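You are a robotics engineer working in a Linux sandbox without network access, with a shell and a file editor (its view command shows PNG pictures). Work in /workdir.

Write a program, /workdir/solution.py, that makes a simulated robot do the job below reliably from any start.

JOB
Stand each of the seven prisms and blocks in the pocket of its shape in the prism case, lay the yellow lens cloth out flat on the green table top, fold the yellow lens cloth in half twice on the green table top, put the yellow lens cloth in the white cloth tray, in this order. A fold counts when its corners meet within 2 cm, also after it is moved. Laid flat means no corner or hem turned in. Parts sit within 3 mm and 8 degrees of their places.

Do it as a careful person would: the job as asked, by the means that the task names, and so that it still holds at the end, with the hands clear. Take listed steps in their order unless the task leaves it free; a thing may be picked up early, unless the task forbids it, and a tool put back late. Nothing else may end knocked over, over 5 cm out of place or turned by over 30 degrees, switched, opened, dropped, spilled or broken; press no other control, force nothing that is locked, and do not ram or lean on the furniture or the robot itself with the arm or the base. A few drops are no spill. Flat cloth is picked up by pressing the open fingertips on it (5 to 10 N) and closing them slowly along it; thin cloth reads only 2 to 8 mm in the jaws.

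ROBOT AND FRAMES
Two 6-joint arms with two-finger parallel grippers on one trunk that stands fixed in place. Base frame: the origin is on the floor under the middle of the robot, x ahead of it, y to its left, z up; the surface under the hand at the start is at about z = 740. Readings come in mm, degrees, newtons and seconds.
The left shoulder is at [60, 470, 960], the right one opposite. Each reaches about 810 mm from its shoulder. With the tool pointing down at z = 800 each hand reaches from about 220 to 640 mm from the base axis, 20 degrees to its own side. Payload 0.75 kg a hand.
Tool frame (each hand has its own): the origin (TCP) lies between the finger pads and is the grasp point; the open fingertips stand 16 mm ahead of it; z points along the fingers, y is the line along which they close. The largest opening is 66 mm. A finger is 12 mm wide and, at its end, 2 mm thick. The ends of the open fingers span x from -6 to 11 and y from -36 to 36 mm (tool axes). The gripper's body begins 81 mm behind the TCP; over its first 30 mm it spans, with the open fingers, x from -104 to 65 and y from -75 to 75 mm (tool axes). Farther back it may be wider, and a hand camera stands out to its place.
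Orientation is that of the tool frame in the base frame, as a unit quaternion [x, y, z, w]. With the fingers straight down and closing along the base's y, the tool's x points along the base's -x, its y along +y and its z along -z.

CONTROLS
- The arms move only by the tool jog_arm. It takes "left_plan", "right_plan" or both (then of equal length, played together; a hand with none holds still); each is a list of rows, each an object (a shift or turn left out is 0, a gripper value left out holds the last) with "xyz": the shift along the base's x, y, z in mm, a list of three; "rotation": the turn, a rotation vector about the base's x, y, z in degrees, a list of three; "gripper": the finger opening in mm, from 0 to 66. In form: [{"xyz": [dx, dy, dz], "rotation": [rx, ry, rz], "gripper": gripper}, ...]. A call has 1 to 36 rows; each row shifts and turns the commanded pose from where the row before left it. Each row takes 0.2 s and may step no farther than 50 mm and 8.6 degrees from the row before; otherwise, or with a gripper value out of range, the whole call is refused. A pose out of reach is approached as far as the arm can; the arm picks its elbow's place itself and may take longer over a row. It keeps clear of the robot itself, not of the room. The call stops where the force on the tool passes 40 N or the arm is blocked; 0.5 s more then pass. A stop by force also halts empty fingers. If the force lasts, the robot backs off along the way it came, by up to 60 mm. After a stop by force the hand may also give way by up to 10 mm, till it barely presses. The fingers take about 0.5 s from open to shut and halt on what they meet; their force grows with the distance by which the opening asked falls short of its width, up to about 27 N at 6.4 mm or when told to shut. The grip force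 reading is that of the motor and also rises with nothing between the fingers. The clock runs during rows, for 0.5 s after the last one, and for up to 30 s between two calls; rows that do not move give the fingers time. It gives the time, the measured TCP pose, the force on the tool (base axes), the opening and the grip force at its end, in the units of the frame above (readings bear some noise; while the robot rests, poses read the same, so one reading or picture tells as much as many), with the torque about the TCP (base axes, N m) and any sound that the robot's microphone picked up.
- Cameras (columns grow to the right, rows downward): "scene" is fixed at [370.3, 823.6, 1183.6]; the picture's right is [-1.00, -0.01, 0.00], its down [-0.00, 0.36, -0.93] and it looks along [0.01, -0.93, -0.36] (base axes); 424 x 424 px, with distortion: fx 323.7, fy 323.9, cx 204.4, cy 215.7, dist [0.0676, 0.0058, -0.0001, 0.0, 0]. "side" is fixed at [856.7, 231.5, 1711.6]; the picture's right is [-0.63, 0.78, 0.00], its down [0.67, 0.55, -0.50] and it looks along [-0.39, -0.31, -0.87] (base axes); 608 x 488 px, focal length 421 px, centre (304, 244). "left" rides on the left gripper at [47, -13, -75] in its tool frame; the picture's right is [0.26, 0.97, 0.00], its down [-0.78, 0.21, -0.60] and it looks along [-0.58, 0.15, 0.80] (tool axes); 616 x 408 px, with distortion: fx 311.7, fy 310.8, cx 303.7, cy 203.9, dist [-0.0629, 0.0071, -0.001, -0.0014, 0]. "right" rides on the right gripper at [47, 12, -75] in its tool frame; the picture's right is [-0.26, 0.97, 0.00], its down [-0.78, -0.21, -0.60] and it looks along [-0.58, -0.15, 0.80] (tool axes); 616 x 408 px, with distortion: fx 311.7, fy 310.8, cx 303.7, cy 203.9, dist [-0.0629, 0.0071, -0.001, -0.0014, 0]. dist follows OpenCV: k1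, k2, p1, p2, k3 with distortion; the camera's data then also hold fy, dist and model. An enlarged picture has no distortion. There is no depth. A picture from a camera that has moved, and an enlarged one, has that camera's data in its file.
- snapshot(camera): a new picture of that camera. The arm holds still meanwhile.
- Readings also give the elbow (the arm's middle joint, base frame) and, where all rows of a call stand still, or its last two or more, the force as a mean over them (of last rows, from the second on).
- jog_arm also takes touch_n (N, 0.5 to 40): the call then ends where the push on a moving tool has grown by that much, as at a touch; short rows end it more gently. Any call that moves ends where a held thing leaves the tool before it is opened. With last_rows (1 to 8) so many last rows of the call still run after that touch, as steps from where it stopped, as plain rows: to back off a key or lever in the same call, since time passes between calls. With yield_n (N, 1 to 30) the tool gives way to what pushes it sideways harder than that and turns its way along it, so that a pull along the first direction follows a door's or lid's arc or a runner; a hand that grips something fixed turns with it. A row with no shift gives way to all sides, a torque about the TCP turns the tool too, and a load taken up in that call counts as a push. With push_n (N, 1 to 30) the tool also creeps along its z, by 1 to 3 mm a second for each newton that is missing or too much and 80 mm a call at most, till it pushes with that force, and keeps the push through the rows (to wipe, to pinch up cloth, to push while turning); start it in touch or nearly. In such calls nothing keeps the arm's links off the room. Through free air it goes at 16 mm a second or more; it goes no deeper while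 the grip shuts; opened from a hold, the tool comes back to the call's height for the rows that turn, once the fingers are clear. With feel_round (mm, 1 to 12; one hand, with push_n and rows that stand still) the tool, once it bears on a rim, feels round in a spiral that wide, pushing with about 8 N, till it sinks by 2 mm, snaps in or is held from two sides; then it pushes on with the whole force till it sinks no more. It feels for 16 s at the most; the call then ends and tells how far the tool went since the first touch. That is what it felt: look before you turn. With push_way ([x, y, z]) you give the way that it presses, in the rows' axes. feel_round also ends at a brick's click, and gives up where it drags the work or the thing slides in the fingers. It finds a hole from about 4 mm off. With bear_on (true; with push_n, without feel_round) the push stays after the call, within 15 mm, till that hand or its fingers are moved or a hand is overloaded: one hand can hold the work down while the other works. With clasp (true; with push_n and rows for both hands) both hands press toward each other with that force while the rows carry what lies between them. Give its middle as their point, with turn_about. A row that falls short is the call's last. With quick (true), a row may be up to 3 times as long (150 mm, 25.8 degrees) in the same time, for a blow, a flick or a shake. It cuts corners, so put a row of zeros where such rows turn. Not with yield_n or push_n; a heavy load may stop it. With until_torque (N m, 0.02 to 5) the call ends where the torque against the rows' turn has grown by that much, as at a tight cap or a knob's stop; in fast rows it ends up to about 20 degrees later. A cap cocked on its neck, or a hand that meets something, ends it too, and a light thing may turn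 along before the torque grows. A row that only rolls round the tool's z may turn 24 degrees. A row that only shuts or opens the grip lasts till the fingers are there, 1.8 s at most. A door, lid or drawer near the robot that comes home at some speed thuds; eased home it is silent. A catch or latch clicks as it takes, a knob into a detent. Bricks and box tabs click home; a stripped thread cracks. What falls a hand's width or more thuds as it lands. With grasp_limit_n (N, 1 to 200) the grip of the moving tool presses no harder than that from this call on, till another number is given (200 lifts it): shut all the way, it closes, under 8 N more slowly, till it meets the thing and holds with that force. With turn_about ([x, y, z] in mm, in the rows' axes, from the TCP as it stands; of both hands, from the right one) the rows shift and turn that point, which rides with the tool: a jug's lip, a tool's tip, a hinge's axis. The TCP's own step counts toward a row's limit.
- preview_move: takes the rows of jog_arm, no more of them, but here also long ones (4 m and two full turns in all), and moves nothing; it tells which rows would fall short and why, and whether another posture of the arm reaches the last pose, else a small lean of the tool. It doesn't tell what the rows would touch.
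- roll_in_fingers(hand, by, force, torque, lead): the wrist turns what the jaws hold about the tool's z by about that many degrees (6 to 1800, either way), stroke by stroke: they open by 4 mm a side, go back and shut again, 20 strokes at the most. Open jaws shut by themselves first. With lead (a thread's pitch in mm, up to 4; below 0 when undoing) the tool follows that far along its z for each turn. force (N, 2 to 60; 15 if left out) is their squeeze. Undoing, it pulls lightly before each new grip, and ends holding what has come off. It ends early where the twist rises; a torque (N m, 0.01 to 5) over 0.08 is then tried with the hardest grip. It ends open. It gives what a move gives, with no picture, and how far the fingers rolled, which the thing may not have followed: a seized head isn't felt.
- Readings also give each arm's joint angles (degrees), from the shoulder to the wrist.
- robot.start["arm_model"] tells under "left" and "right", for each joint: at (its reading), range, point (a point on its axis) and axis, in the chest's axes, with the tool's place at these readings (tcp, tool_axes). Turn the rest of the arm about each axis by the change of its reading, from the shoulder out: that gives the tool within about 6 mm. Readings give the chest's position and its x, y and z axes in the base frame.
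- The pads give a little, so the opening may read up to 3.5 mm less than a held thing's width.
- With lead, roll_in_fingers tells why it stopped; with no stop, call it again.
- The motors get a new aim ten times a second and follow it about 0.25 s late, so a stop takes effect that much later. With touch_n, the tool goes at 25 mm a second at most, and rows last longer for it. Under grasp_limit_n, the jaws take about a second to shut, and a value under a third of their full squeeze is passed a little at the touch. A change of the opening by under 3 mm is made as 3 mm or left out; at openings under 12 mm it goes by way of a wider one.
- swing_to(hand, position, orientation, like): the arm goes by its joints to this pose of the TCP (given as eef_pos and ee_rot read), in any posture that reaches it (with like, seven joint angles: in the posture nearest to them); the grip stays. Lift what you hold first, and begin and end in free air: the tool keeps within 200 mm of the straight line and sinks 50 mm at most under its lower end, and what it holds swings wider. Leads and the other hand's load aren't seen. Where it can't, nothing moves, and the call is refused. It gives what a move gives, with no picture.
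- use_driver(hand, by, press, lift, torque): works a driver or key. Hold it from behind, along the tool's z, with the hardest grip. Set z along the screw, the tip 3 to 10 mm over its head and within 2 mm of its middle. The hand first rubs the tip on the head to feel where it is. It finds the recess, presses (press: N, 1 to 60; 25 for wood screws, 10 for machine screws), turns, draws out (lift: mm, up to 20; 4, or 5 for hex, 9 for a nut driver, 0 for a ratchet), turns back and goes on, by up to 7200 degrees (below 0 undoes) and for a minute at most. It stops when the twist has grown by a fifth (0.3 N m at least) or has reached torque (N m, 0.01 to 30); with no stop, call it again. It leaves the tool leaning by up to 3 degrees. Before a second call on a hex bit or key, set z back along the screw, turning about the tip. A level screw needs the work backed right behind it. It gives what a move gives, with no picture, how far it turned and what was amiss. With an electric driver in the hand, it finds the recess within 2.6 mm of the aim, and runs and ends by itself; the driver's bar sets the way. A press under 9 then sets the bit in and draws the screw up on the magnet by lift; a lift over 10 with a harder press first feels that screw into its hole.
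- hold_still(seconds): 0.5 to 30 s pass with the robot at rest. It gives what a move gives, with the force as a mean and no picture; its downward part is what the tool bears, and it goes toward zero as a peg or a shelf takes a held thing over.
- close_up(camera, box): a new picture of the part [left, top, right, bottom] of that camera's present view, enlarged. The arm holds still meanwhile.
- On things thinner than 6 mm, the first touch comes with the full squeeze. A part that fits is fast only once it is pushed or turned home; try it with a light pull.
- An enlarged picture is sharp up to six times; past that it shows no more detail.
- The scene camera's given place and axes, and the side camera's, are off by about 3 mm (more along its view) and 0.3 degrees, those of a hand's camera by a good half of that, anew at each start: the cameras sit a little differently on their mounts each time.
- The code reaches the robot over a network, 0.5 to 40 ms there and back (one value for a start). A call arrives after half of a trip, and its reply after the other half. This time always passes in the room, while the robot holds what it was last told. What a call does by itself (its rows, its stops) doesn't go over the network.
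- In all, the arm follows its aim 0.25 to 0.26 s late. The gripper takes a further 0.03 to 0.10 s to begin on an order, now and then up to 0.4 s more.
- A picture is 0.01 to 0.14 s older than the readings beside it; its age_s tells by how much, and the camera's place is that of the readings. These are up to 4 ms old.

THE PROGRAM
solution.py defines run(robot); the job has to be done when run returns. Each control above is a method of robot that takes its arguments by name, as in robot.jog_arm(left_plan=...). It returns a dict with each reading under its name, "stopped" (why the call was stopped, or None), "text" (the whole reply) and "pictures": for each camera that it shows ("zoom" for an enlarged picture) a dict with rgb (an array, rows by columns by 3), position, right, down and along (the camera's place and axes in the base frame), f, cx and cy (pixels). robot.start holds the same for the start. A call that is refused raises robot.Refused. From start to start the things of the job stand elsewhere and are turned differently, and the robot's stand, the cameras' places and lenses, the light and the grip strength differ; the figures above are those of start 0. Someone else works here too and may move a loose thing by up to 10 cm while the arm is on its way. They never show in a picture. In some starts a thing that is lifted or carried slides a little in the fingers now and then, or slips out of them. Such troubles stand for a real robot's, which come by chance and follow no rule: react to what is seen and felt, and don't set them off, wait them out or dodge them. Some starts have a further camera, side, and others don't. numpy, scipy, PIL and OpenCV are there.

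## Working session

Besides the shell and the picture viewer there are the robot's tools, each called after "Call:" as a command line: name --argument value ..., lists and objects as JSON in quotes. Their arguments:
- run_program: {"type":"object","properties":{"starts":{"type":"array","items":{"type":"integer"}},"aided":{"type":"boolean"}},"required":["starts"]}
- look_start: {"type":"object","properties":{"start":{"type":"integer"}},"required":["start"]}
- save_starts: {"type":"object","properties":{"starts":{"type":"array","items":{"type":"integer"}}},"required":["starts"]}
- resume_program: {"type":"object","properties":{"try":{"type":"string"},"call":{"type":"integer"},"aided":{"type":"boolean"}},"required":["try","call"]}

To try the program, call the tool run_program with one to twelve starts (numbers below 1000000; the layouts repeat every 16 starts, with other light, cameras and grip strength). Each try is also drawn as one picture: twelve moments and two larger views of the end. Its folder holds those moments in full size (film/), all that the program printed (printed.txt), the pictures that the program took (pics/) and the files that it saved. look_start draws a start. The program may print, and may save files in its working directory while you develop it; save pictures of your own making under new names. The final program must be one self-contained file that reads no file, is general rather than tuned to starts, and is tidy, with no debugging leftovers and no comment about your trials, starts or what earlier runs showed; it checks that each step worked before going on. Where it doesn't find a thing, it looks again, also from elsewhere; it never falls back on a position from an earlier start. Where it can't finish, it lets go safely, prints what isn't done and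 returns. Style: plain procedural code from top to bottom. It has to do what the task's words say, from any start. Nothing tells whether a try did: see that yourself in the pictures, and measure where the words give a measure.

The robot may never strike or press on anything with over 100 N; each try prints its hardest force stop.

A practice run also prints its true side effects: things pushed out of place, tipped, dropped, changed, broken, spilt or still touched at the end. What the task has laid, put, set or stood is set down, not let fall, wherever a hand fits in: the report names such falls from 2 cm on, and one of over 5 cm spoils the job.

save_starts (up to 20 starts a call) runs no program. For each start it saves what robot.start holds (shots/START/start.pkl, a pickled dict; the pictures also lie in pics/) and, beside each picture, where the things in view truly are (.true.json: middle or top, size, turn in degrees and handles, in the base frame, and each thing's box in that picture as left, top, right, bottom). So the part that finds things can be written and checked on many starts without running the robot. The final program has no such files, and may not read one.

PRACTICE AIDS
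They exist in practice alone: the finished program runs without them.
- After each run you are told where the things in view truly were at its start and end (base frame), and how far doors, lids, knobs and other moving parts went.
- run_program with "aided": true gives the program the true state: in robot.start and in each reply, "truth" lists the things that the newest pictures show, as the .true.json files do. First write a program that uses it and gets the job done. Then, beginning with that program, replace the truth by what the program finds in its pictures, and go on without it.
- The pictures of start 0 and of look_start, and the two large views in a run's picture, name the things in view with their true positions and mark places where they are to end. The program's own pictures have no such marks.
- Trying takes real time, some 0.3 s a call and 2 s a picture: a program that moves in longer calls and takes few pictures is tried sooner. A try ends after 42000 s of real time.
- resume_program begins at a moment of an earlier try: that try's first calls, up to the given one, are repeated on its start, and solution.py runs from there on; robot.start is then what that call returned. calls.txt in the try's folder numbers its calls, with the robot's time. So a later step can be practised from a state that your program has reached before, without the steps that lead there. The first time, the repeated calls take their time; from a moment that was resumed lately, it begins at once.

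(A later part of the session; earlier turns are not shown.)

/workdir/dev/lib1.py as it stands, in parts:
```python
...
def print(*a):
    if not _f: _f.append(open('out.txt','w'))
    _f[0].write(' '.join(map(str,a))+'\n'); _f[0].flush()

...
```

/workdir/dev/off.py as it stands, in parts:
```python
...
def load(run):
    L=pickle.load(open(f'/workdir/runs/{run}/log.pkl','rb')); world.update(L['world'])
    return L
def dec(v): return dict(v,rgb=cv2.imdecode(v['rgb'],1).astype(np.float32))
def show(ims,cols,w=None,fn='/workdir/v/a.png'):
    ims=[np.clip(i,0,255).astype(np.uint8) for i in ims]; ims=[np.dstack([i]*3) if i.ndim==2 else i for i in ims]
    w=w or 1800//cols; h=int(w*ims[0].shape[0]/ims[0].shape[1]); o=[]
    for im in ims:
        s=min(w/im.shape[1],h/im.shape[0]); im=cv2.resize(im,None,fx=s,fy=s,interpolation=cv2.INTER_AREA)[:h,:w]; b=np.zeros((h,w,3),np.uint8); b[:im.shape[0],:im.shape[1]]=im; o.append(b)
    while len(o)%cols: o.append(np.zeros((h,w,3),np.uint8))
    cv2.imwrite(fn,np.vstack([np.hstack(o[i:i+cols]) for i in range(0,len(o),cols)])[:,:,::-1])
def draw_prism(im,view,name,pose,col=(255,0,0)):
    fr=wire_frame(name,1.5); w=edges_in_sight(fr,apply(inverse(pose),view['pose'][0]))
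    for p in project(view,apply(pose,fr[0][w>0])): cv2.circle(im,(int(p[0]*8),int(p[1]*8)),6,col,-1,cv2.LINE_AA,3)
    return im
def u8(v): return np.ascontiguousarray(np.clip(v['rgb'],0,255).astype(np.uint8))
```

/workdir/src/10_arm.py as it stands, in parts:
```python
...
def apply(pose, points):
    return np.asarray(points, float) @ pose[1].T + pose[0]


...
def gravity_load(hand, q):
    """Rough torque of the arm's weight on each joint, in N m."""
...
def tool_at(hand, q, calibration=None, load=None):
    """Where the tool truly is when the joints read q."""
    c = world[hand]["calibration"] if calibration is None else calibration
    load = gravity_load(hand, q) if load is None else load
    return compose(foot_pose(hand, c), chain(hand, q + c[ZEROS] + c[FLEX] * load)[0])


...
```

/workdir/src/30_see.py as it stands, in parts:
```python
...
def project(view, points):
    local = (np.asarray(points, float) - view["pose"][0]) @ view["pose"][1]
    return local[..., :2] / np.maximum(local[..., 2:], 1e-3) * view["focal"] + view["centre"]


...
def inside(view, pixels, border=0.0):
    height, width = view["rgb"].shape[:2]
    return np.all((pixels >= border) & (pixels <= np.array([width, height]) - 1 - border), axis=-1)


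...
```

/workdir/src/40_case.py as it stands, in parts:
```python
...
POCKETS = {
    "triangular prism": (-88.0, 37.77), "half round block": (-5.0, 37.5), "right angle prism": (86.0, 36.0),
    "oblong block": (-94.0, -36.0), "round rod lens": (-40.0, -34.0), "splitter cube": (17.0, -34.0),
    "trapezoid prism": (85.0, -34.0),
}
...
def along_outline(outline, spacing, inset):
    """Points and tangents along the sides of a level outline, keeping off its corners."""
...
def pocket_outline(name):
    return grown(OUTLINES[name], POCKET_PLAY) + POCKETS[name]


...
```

```bash
cd /workdir && cut -c1-170 runs/012_start1/out.txt | sed 's/  */ /g'
```

```text
[20 28s] True True [ 0.03 0.5 -0.29 3.68 -1.55 -0.59 0. -0.02 -0.08 0.11 0.17 0. 0. -0. 0.22 -0.3 0.01 -0. 1.68 0.85 -1.77 -0.05 -0.04 -0.01]
[42 64s] {'oblong block': array([309.32, 386.08, 761.03]), 'splitter cube': array([371.57, 417.69, 761.05]), 'triangular prism': array([306.82, 309.69, 760.41]), 'half ro
[42 64s] {'oblong block': 11, 'splitter cube': 4, 'triangular prism': 2, 'half round block': 11, 'round rod lens': 1, 'trapezoid prism': 12, 'right angle prism': 122}
[42 64s] right angle prism width 50.91 lean 24.00
[52 80s] held (array([-0.18, 0.15, -0.5 ]), array([-0.72, -0.82, -0.02])) open 49.70
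[53 80s] case [0.24 0.61 0.17] [-0.05 0.1 -0.15] 58
[54 82s] off [ 1.85 -0.28 6.88] [ 0.29 -0.32 -0.14] mis 1.98 F [-12.8 3.3 3. ]
[55 82s] held (array([ 0.06, -0.02, -0.13]), array([-0. , -0.12, 0.04])) open 49.70
[56 82s] case [ 0.45 -0.64 0.26] [ 0.01 -0.06 0.12] 54
[56 82s] off [ 1.01 -0.37 6.71] [ 0.33 -0.36 -0.29] mis 1.21 F [-12.8 3.3 3. ]
[57 83s] off [0.74 0.48 2.64] [ 0.09 -0.23 -0.33] mis 1.10 F [-12.6 3.5 2.2]
[58 84s] off [0.3 0.57 0.97] [-0.15 -0.16 0.12] mis 0.68 F [-17.5 5.5 2.5]
[59 84s] off [-0.46 -0.22 1.46] [-0.13 0.34 0.15] mis 0.67 F [17.1 -5.4 -6.7]
[60 85s] off [-0.99 -0.6 2.42] [-0.02 0.17 0.15] mis 1.27 F [19.9 -5.9 -4.4]
[61 86s] off [1.14 0.21 2.52] [-0.01 -0.1 -0.31] mis 1.30 F [-16.8 4. 2. ]
[62 87s] off [0.16 0.48 1.51] [-0.01 0.09 -0. ] mis 0.50 F [10.9 -2.7 -6.2]
[63 88s] down off [-1.09 0.48 -4.68] [ 0.12 -0.16 -0.08] mis 1.20 F [ 4.6 -1.2 3.2]
[64 90s] down off [ -0.83 0.34 -10.06] [-0.22 0.06 0.13] mis 0.92 F [-16.1 6.2 4.4]
[65 91s] down off [ 0.22 0.77 -10.48] [0.49 0.01 0.27] mis 1.03 F [ 7.4 -1.7 10.8]
[66 91s] held (array([-0.05, -0.33, -0.21]), array([ 0.84, -0.17, 0.26])) open 49.70
[67 91s] case lost
[67 91s] end off [ 0.43 0.51 -10.27] [ 0.14 -0.58 -0.29] mis 0.93 F [ 7.4 -1.7 10.8]
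[69 95s] {'oblong block': 11, 'splitter cube': 4, 'triangular prism': 2, 'half round block': 11, 'round rod lens': 1, 'trapezoid prism': 12}
[69 95s] trapezoid prism width 20.00 lean -12.00
[83 114s] held (array([0.15, 0.07, 0.93]), array([-0. , 0.18, -0.3 ])) open 19.00
[84 114s] case [-0.9 0.21 0.23] [-0.3 -0.02 -0.05] 130
[85 115s] off [-0.17 1.36 6.8 ] [0.14 0.01 0.5 ] mis 1.63 F [-13.4 4.8 2.6]
[86 115s] held (array([-0.18, 0. , 0.52]), array([ 0.06, -0.06, 0.35])) open 19.00
[87 115s] case [ 0.2 0.23 -0.02] [-0.15 0.08 0.12] 86
[87 115s] off [-0.14 1.02 6.28] [0.42 0.16 0.05] mis 1.16 F [-13.4 4.8 2.6]
[88 116s] off [-0.29 -0.25 1.04] [ 0.05 -0.02 0.01] mis 0.37 F [ 3.3 -1.9 3.1]
[89 118s] down off [ 0.39 0.29 -3.1 ] [ 0.1 -0.06 0.06] mis 0.53 F [-11.8 3.5 2.5]
[90 120s] down off [ -0.38 -0.05 -10.18] [-0.24 -0.31 0.02] mis 0.32 F [ 4.9 -1.8 5.7]
[91 121s] down off [ 1.57 1.73 -10.32] [ 0.26 -0.61 -0.1 ] mis 2.53 F [-8.5 3.8 7.3]
[92 121s] held (array([-0.05, 0.03, 0.16]), array([-0.23, -0.15, 0.03])) open 19.00
[93 121s] case [ 1.81 -0.16 -0.31] [-0.32 0.57 0.23] 57
[93 121s] end off [ 0.4 0.24 -10.17] [ 0.69 -0.52 -0.42] mis 0.79 F [-8.5 3.8 7.3]
[95 124s] {'oblong block': 11, 'splitter cube': 4, 'triangular prism': 2, 'half round block': 11, 'round rod lens': 1}
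[95 124s] half round block width 27.00 lean 0.00
[105 143s] held (array([-1.09, 0.15, 0.43]), array([-0.02, -0.45, -0.14])) open 25.90
[106 143s] case [-0.76 0.1 -0.15] [-0.05 0.18 0.03] 75
[107 145s] off [-0.81 -1.71 4.53] [-0.22 0.25 0.13] mis 2.02 F [-2.9 0.6 3.5]
[108 145s] held (array([-0.1 , 0.06, 0.13]), array([-0.24, -0.27, 0.01])) open 25.90
[109 145s] case [ 0.64 -0.07 0.12] [-0.2 0.05 0.03] 56
[109 145s] off [-1.09 -2.19 4.28] [0.17 0.11 0.09] mis 2.45 F [-2.9 0.6 3.5]
[110 146s] off [ 0.68 -0.15 1.03] [0.14 0.2 0.02] mis 0.64 F [-21. 3. 0.9]
[111 147s] off [0.8 0.07 1.39] [-0.2 -0.29 -0.02] mis 0.89 F [18.8 -3.5 -5.4]
[112 148s] off [-0.27 -0.89 3.51] [-0.12 -0.22 0. ] mis 0.95 F [23.3 -3.3 -3.9]
[113 148s] off [-0.77 -0.74 1.94] [-0.09 0.01 0.02] mis 1.09 F [-19.1 3.3 1.9]
[114 149s] off [0.11 0.45 1.94] [ 0.04 -0.11 -0.04] mis 0.50 F [-20. 3. 0.9]
[115 151s] down off [-0.83 -1.26 -4.43] [0.1 0.21 0.13] mis 1.57 F [-0.5 0.4 3.8]
[116 152s] down off [ 0.22 0.87 -10.11] [0.03 0.05 0.12] mis 0.97 F [-22.6 3.8 4.4]
[117 154s] down off [ 0.72 1.4 -10.35] [ 0.21 -0.13 0.13] mis 1.70 F [ 5.4 -1. 11.6]
[118 154s] held (array([ 0.03, -0.1 , -0.01]), array([ 0.45, -0.2 , 0.13])) open 25.90
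[119 154s] case [ 0.67 0.15 -0.15] [ 0.21 -0.17 -0.12] 42
[119 154s] end off [ 0.42 0.69 -10.19] [-0.5 -0.4 0.12] mis 0.83 F [ 5.4 -1. 11.6]
[121 157s] {'oblong block': 11, 'splitter cube': 4, 'triangular prism': 2, 'round rod lens': 1}
[121 157s] splitter cube width 25.00 lean 0.00
[134 173s] held (array([-0.47, -0.14, 0.08]), array([-0.52, -0.47, -0.16])) open 24.10
[135 173s] case [ 0.04 -0.37 0.15] [0.17 0.03 0.22] 44
[136 175s] off [0.88 1.64 6.08] [ 0.21 -0.06 -0.34] mis 2.02 F [-14.9 5.4 2.7]
[137 175s] held (array([ 0.01, 0.01, -0.08]), array([ 0.13, -0.09, -0.17])) open 24.10
[138 175s] case [0.08 0.39 0.3 ] [-0.17 0.38 -0.18] 34
[138 175s] off [1.12 1.21 5.87] [ 0.49 -0.23 0.01] mis 1.79 F [-14.9 5.4 2.7]
[139 176s] off [-0.69 1.12 1.14] [-0.1 -0.08 0.02] mis 1.29 F [-14.5 3.9 1.6]
[140 177s] off [0.2 0.63 3.62] [ 0.07 -0.13 -0.01] mis 0.69 F [17.8 -4.8 -4.7]
[141 178s] off [-0.98 -0.83 -0.15] [-0.14 0.23 -0.02] mis 1.36 F [-1.8 0.7 4. ]
[142 179s] off [1.8 0.69 3.89] [ 0.28 -0.26 -0.06] mis 2.03 F [-0.9 1.4 -4.9]
[143 180s] off [-1.3 -1.36 -0.66] [-0.25 0.35 0.03] mis 2.00 F [-9.6 1.7 2.6]
[144 181s] off [2.75 1.95 4.98] [ 0.44 -0.58 -0.06] mis 3.58 F [ 8.7 -3.1 -5.7]
[145 182s] off [-0.49 -0.03 1.07] [-0.15 -0.02 -0.04] mis 0.50 F [ 2.5 -1. 2.9]
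[146 183s] down off [-1.37 -1.66 -6.13] [-0.5 0.43 -0.02] mis 2.33 F [-9.4 3. 3.7]
[147 185s] down off [ 0.16 0.46 -9.9 ] [0.09 0.09 0.04] mis 0.51 F [ 0. 1.4 10.6]
[148 186s] down off [ 1.06 0.89 -10.16] [ 0.28 -0.14 0.04] mis 1.47 F [ 3.5 -0.6 12.6]
[149 186s] held (array([-0.14, -0. , 0.04]), array([ 0.03, -0.51, 0.25])) open 24.10
[150 186s] case lost
[150 186s] end off [ 1.2 0.88 -10.2 ] [ 0.25 -0.66 -0.21] mis 1.74 F [ 3.5 -0.6 12.6]
[152 189s] {'oblong block': 11, 'triangular prism': 2, 'round rod lens': 1}
[152 189s] triangular prism width 34.64 lean 0.00
[162 203s] held (array([ 0.76, -0.08, 0.42]), array([ 0.45, -0.09, -0.21])) open 33.40
[163 203s] case [ 0.04 -0.01 -3.27] [-2.64 13.05 1.64] 31
[164 205s] off [0.44 0.13 9.07] [-0.32 -0.07 0.02] mis 0.46 F [-20.9 0.5 3.3]
[165 205s] held (array([ 0.06, -0.18, -0.13]), array([-0.11, -0.63, 0.29])) open 33.40
[166 205s] case [0.94 0.24 0.99] [ 7.43 -8.28 -2.16] 34
[166 205s] off [ 3.97 -1.1 7.65] [3.59 9.93 0.62] mis 1.83 F [-20.9 0.5 3.3]
[167 206s] off [ 0.45 -0.45 4.32] [-0.01 0.33 0.07] mis 0.62 F [19.6 -1.4 -0.6]
[168 207s] off [ 0.19 -0.02 4.48] [-0.3 -0.58 0.06] mis 0.38 F [18.3 -1.4 -0.2]
[169 209s] down off [ 0.81 -1.83 4.55] [-0.69 -0.68 -0.03] mis 2.25 F [-4.3 0.1 14.2]
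[170 209s] held (array([-0.24, 0.31, 0.29]), array([-0.3 , 1.23, -0.16])) open 33.40
[171 209s] case [-0.31 0.12 1.86] [-4.94 -4.81 -0.3 ] 33
[171 209s] blocked off [ 0.44 -4.37 2.1 ] [ 6.98 -2.74 0.44] mis 2.84 F [-4.3 0.1 14.2]
[173 212s] off [-0.37 1.2 -0.35] [ 0.07 0.2 -0.14] mis 1.35 F [-0.3 0.6 -4.8]
[174 213s] off [ 0.21 -0.3 1.66] [-0.07 0.15 -0.15] mis 0.39 F [-6.1 0.2 -4.2]
[175 214s] down off [ 0.06 0.27 -0.73] [0.08 0.06 0.33] mis 0.43 F [ 0.6 0.5 14.5]
[176 214s] held (array([ 0.16, -0.23, -0.11]), array([ 0.73, -1.01, 0.13])) open 33.40
[177 214s] case lost
[177 214s] blocked off [-0.22 0.29 -0.62] [-1.16 0.18 0.19] mis 0.33 F [ 0.6 0.5 14.5]
[179 216s] off [-0.54 -0.54 -0.45] [-0.1 0.03 0.58] mis 0.92 F [16.8 -1.5 -0.5]
[180 217s] off [-0.2 0.89 -0.5 ] [ 0.06 -0.01 0.09] mis 0.96 F [ 5.5 -0.7 -3.3]
[181 218s] off [-0.08 0.98 0.18] [ 0.21 -0.01 -0.25] mis 1.13 F [-5. 0.4 -5.1]
[182 219s] off [-0.08 0.98 0.18] [ 0.21 -0.01 -0.25] mis 1.13 F [ 1.9 0.5 -4.7]
[183 220s] off [ 0.63 -0.57 2.27] [ 0.02 -0.11 0.01] mis 0.87 F [-2.1 0.2 -5.8]
[184 221s] off [-0.4 -0.77 2.1 ] [-0.05 0.16 0.08] mis 0.92 F [16.8 -2. -3.3]
[185 222s] off [-0.6 1.11 0.24] [ 0.17 0.24 -0.21] mis 1.43 F [16.8 -2. -4.3]
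[186 223s] off [-0.02 -0.93 2.7 ] [-0.22 0.04 -0.2 ] mis 1.06 F [-1.9 0.1 -5.5]
[187 223s] off [-1.67 0.6 -0.01] [ 0.28 0.07 -0.1 ] mis 1.86 F [-2.4 -0.2 2.5]
[188 224s] off [0.01 0.17 1.4 ] [ 0.14 0.04 -0.07] mis 0.23 F [-0.6 -0.3 -5. ]
[189 226s] down off [ 0.47 0.65 -0.55] [-0.14 0.09 0.1 ] mis 0.80 F [ 3.2 -0.7 9.7]
[190 226s] held (array([ 0.02, -0.04, -0.03]), array([0.09, 0.2 , 0.11])) open 33.40
[191 226s] case lost
[191 226s] blocked off [ 0.42 0.65 -0.52] [-0.01 0.27 -0.01] mis 0.74 F [ 3.2 -0.7 9.7]
[193 228s] off [-0.31 0.27 0.84] [ 0.1 -0.16 0.1 ] mis 0.42 F [-1. 0.3 2.6]
[194 229s] down off [ 0.84 -2.69 -0.14] [-0.52 -0.28 -0.34] mis 3.05 F [-2.7 0. 9.5]
[195 229s] held (array([ 0.06, -0.06, -0.12]), array([ 0.34, -0.46, -0.25])) open 33.40
[196 229s] case lost
[196 229s] blocked off [ 0.75 -2.66 -0.02] [-1.09 -0.23 -0.09] mis 3.08 F [-2.7 0. 9.5]
[198 232s] down off [ 1.01 -1.39 -0.24] [-0.29 -0.19 -0.02] mis 1.81 F [-0.2 -0.5 19.8]
[199 235s] down off [ 2.33 -4.06 -5.74] [-1.11 -0.67 0.14] mis 5.08 F [ 0.8 0.8 24.2]
[200 235s] held (array([-1.95, -0.4 , -0.28]), array([0.34, 2.1 , 0.1 ])) open 33.50
[201 235s] case lost
[201 235s] end off [ 2.96 -5.94 -5.45] [0.54 0.68 0.08] mis 6.47 F [ 0.8 0.8 24.2]
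[203 238s] {'oblong block': 11, 'round rod lens': 1}
[203 238s] round rod lens width 26.00 lean 0.00
[217 254s] held (array([-1.25, 0.06, 0.42]), array([ 0.33, 0.07, -0.67])) open 24.70
[218 254s] case [-0.13 -1.13 0.19] [-0.05 0.17 0.15] 92
[219 256s] off [0.01 0.54 5.41] [-0.29 0.12 0.12] mis 0.46 F [2.9 0.3 3.4]
[220 256s] held (array([-0.2 , 0.03, 0.31]), array([-0.35, 0.2 , 2.03])) open 24.70
[221 256s] case [ 0.42 0.08 -0.13] [ 0.2 -0.21 -0.07] 79
[221 256s] off [-0.13 0.57 5.23] [-0.01 0.39 -1.85] mis 0.61 F [2.9 0.3 3.4]
[222 257s] off [-0.42 -0.22 0.16] [ 0.19 0.29 -0.68] mis 0.52 F [1.3 1.2 3.9]
[223 258s] off [-0.66 0.31 1.89] [ 0.07 -0.02 -0.05] mis 0.73 F [14.1 -3.5 -6. ]
[224 258s] off [-0.47 0.33 -0.57] [0.1 0.13 0.16] mis 0.61 F [-13.2 2.8 2.5]
[225 259s] off [ 0.82 -0.24 2.55] [-0.05 0.07 0.37] mis 0.84 F [ 4.6 -1.1 -4.7]
[226 260s] off [ 0.07 -0.07 3.26] [-0.16 -0.03 0.27] mis 0.14 F [14.6 -2.6 -4. ]
[227 262s] down off [-1.47 0.94 -6.09] [ 0.09 0.27 -0.37] mis 1.81 F [-7.8 2. 2.9]
[228 263s] down off [ 0.21 -0.62 -9.85] [ 0.21 -0.12 -0.14] mis 0.61 F [-8.9 2.6 3.4]
[229 265s] down off [ 0.21 -0.58 -10.65] [ 0.13 -0.25 -0.13] mis 0.61 F [ 1.5 -0.1 13.1]
[230 265s] held (array([-0.04, -0.02, -0. ]), array([ 0.07, -0.39, 0.06])) open 24.70
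[231 265s] case [-0.24 -0.19 -0.76] [ 0.12 -0.02 0.19] 68
[231 265s] end off [ 0.53 -0.51 -9.89] [-0.23 -0.5 -0.38] mis 0.87 F [ 1.5 -0.1 13.1]
[233 268s] {'oblong block': 11}
[233 268s] oblong block width 22.00 lean 0.00
[235 272s] not there
[247 290s] {'oblong block': 8}
[247 290s] oblong block width 22.00 lean 0.00
[259 306s] held (array([ 0.7 , -0.49, -0.23]), array([-0.42, -1.79, 0.47])) open 21.10
[260 306s] case lost
[261 308s] off [-0.48 0.69 6.78] [ 0.05 0.23 -0.11] mis 0.94 F [-9. 1.7 3.4]
[262 308s] held (array([-0.43, 0.29, 1.32]), array([1.11, 0.83, 0.15])) open 21.10
[263 308s] case [-0.3 0.1 0.64] [-0.12 0.65 0.18] 34
[263 308s] off [-0.61 1.07 4.82] [-0.17 -1.17 -0.43] mis 1.20 F [-9. 1.7 3.4]
[264 309s] off [1.64 1.07 3.31] [ 0.02 -0.07 0.06] mis 2.01 F [-12.5 1.9 1.3]
[265 310s] off [1.24 1.42 3.5 ] [ 0.21 0. -0.19] mis 2.00 F [12.3 -2.9 -5.4]
[266 311s] off [-0.35 0.34 2.16] [ 0.06 0.07 -0.17] mis 0.58 F [13.1 -3.2 -5.2]
[267 311s] off [-0.37 -0.11 2.16] [0.01 0.04 0.07] mis 0.42 F [ 9.9 -1.7 -4.3]
[268 313s] down off [-0.6 -0.56 -4.62] [-0.03 -0.05 0.37] mis 0.97 F [0.6 0.2 4.4]
[269 314s] down off [ 0.85 0.8 -9.91] [ 0.04 -0.09 -0.35] mis 1.35 F [-7.2 2.8 4.8]
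[270 316s] down off [ 1.32 0.64 -11.27] [ 0.22 -0.24 -0.37] mis 1.72 F [ 3.9 0.6 10.5]
[271 316s] held (array([-0.24, 0.03, 0.2 ]), array([ 0.65, -1.07, 0.04])) open 21.10
[272 316s] case lost
[272 316s] end off [ 1.29 0.88 -11.47] [ 1.29 -0.88 -0.41] mis 2.12 F [ 3.9 0.6 10.5]
[274 319s] {}
[274 319s] cpu 13.81
```

```bash
cd /workdir && cat > dev/t7.py <<'E'
exec(open('dev/off.py').read())
L=load(sys.argv[1]); ims=[]
a,b=int(sys.argv[2]),int(sys.argv[3])
for v in [v for v in L['views'] if 'fit' in v][a:b:int(sys.argv[4])]:
    v=dec(v); name,pose,case=v['fit']; im=draw_prism(u8(v),v,name,pose)
    for n in POCKETS:
        px=project(v,apply(case,along_outline(pocket_outline(n),1.5,0)[0]))
        for p in px[inside(v,px)]: cv2.circle(im,(int(p[0]*8),int(p[1]*8)),5,(0,255,0),-1,cv2.LINE_AA,3)
    ims.append(im)
show(ims,int(sys.argv[5]))
E
python3 dev/t7.py 012_start1 2 44 6 3
```

```text
(no output)
```

View /workdir/v/a.png

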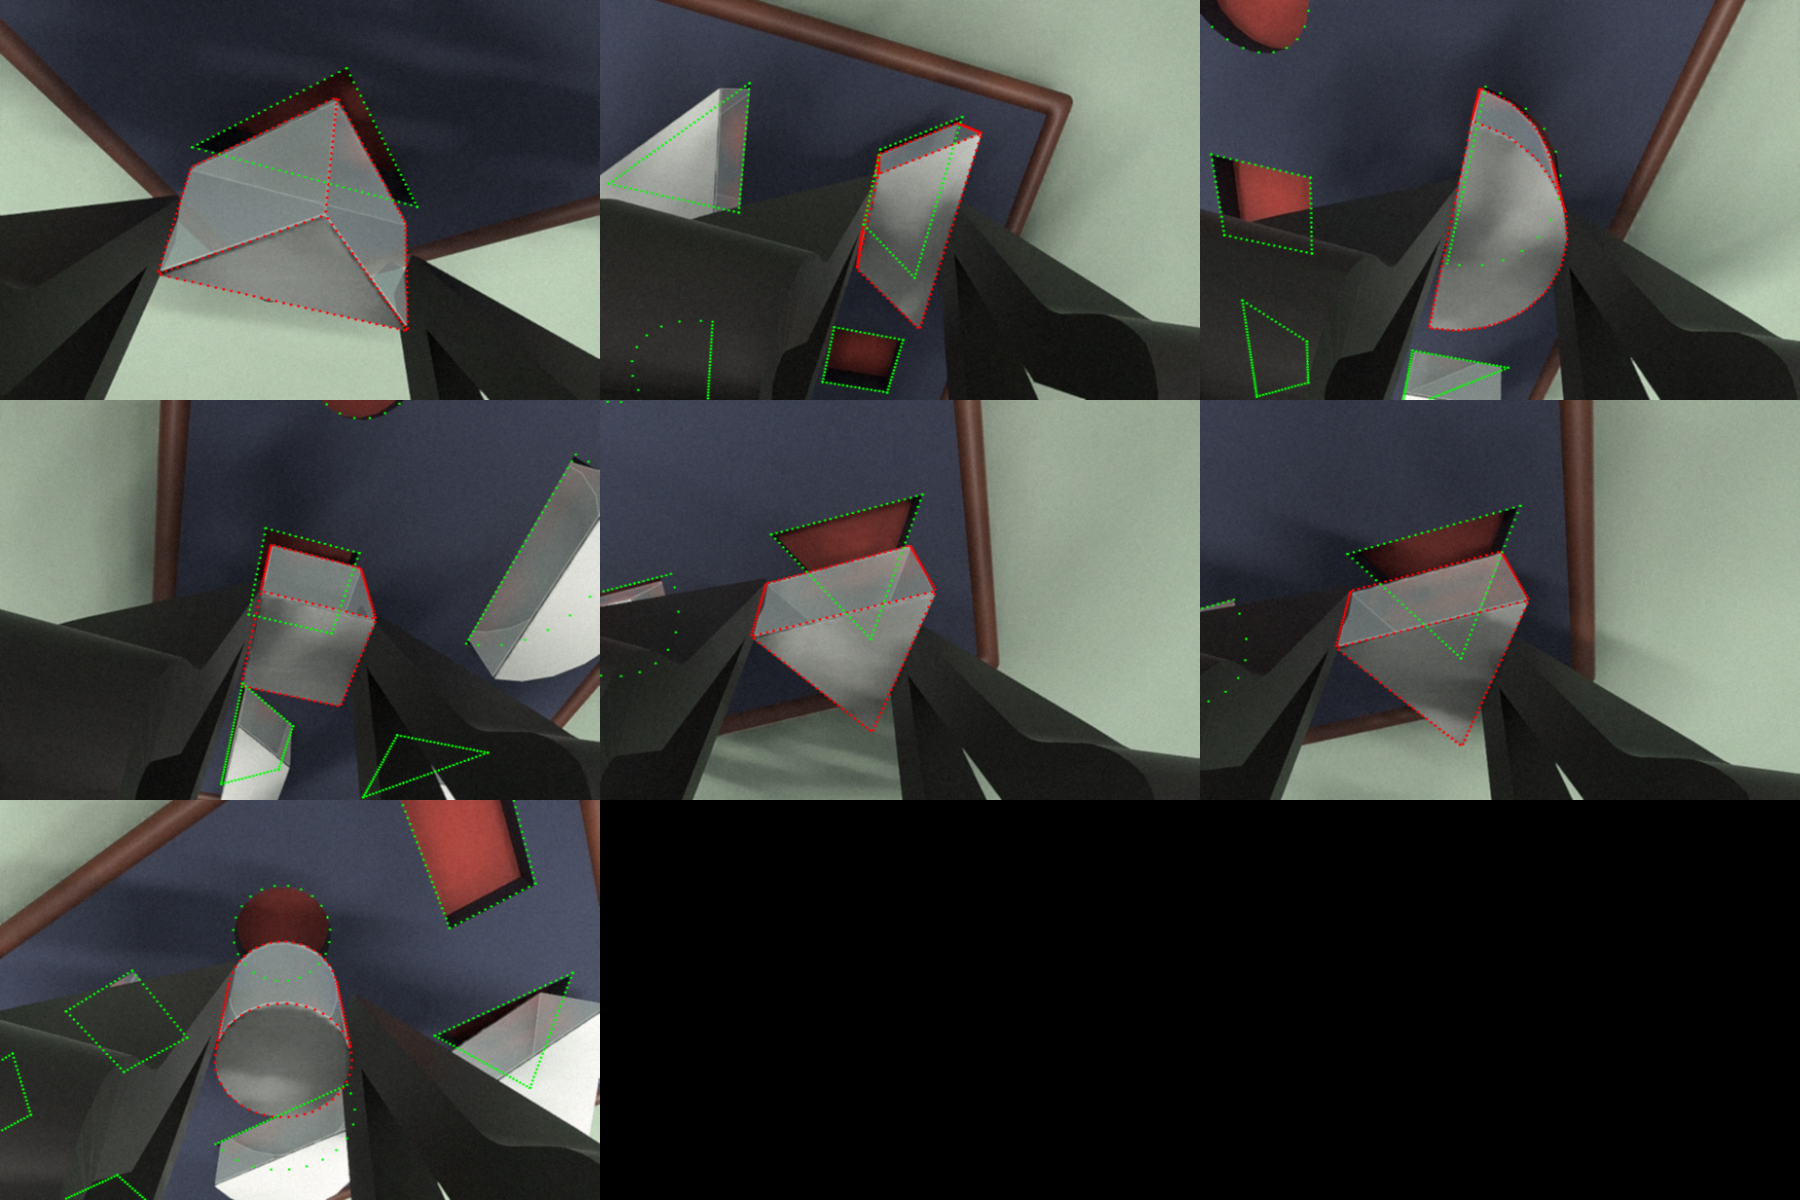

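```bash
cd /workdir && grep -E "not there|blocked|lost|end off|width" runs/012_start6/out.txt | cut -c1-140| sed 's/  */ /g'; cat > dev/t8.py <<'E'
exec(open('dev/off.py').read())
L=load('012_start1'); V=[dec(v) for v in L['views'] if 234<=v['n']<=250]
print([v['n'] for v in V])
show([v['rgb'] for v in V[:1]+V[2:4]+V[-1:]],4)
E
python3 dev/t8.py
```

```text
[32 48s] oblong block width 22.00 lean 0.00
[59 78s] end off [-0.35 -0.33 -9.18] [-0.22 -0.41 -0.03] mis 0.47 F [-13.6 2.3 6.9]
[61 81s] round rod lens width 26.00 lean 0.00
[63 84s] not there
[80 113s] round rod lens width 26.00 lean 0.00
[107 146s] end off [ 0.82 -0.22 -10.14] [-0.31 -0.48 -2.04] mis 0.99 F [-17.8 2. 8.1]
[109 149s] splitter cube width 25.00 lean 0.00
[131 170s] end off [ 0.41 0.55 -8.75] [-0.39 -2.46 -0.08] mis 1.18 F [-1.9 0.2 14.1]
[133 173s] trapezoid prism width 20.00 lean 0.00
[164 205s] end off [-1.32 -0.98 -9.08] [-0.09 -0.34 -0.68] mis 1.89 F [ 5.8 0.3 17.8]
[166 208s] triangular prism width 34.64 lean 0.00
[198 240s] end off [-0.63 -0.95 -9.94] [-0.88 1.05 -0.83] mis 1.87 F [-2.5 0.8 9.6]
[200 243s] half round block width 27.00 lean 0.00
[218 264s] case lost
[224 270s] case lost
[224 270s] end off [ -0.18 -0.78 -10.31] [-0.66 0.38 0.15] mis 1.05 F [-0.9 -0.9 8.9]
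[226 274s] right angle prism width 25.46 lean 0.00
[240 289s] case lost
[245 292s] case lost
[245 292s] blocked off [-0.07 -1.21 0.27] [-3.19 -0.98 -0.27] mis 2.10 F [-2.3 0.4 12.1]
[261 305s] case lost
[261 305s] blocked off [-0.71 -2.17 0.52] [-1.62 -1.06 -0.54] mis 2.82 F [ 2.5 0.3 11.6]
[276 317s] case lost
[276 317s] blocked off [-0.29 -3.65 0.93] [-0.58 -0.22 0.24] mis 3.89 F [-7.5 -1.5 7.3]
[285 325s] case lost
[285 325s] blocked off [-0.36 -1.35 -0.44] [-0.13 0.05 0.32] mis 1.56 F [ 2.7 0.3 11.8]
[290 329s] case lost
[290 329s] end off [ 0.45 0.27 -10.71] [ 0.42 -0.31 0.01] mis 0.66 F [ 4.1 2.3 17.4]
[235, 237, 239, 241, 243, 245, 247, 249]
```

View /workdir/v/a.png

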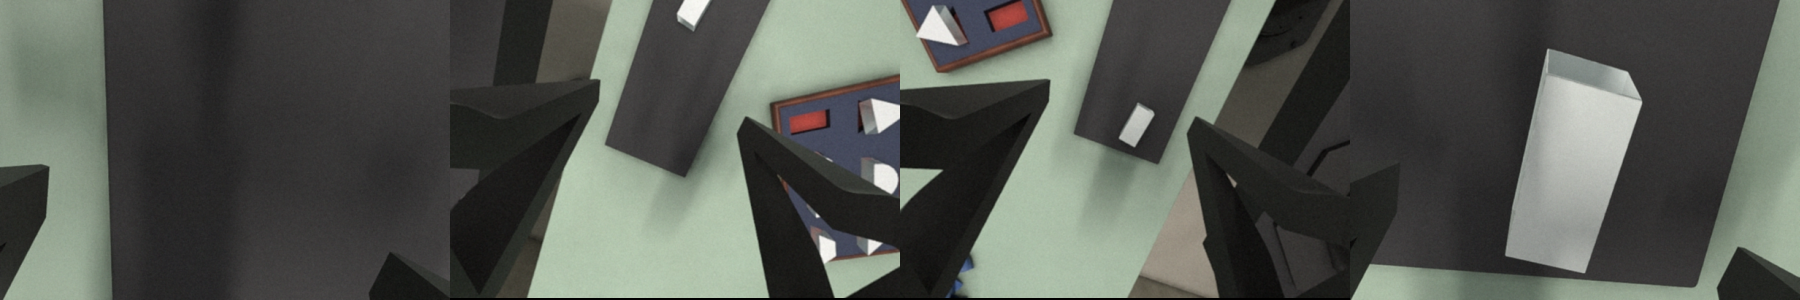

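```bash
cd /workdir && cat > dev/fine3.py <<'E'
exec(open('dev/off.py').read())
R=[]
for run in sys.argv[1:]:
    L=load(run)
    for h,(q0,s0),path,q1,ok,o in L['moves']:
        z=tool_at(h,q1)[0][2]
        want=path[-1]-q0
        if h=='left' and np.abs(want).max()<2.5 and z>785: R.append(np.c_[want,q1-path[-1],s0,np.abs(gravity_load(h,q0))])
R=np.array(R); print(len(R))
for j in range(6):
    w,e,s,g=R[:,j].T; m=abs(w)>.03; sg=np.sign(w); cross=(1-s*sg)
    print(j,' '.join('cross %.1f-%.1f n=%d over %.2f sd %.2f |'%(a,b,k.sum(),(e*sg)[k].mean(),(e*sg)[k].std()) for a,b in((0,.2),(.2,1),(1,1.8),(1.8,2.1)) for k in [m&(cross>=a)&(cross<b)] if k.sum()>2), 'idle sd %.2f'%e[~m].std())
E
python3 dev/fine3.py 012_start1 012_start6
```

```text
134
0 cross 0.0-0.2 n=54 over -0.01 sd 0.23 | cross 0.2-1.0 n=9 over -0.09 sd 0.09 | cross 1.0-1.8 n=32 over -0.05 sd 0.05 | cross 1.8-2.1 n=4 over -0.00 sd 0.13 | idle sd 0.07
1 cross 0.0-0.2 n=72 over 0.01 sd 0.24 | cross 1.0-1.8 n=10 over -0.35 sd 0.28 | cross 1.8-2.1 n=40 over -0.09 sd 0.19 | idle sd 0.14
2 cross 0.0-0.2 n=44 over 0.15 sd 0.24 | cross 0.2-1.0 n=16 over -0.14 sd 0.32 | cross 1.0-1.8 n=50 over 0.01 sd 0.25 | cross 1.8-2.1 n=16 over 0.17 sd 0.24 | idle sd 0.25
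3 cross 0.0-0.2 n=73 over 0.00 sd 0.20 | cross 0.2-1.0 n=14 over -0.08 sd 0.09 | cross 1.0-1.8 n=24 over -0.03 sd 0.10 | cross 1.8-2.1 n=8 over -0.14 sd 0.11 | idle sd 0.11
4 cross 0.0-0.2 n=63 over 0.05 sd 0.24 | cross 0.2-1.0 n=17 over -0.07 sd 0.33 | cross 1.0-1.8 n=25 over -0.03 sd 0.18 | cross 1.8-2.1 n=20 over -0.08 sd 0.27 | idle sd 0.22
5 cross 0.0-0.2 n=77 over 0.00 sd 0.33 | cross 0.2-1.0 n=17 over -0.12 sd 0.21 | cross 1.0-1.8 n=21 over -0.01 sd 0.17 | cross 1.8-2.1 n=7 over -0.15 sd 0.39 | idle sd 0.15
```

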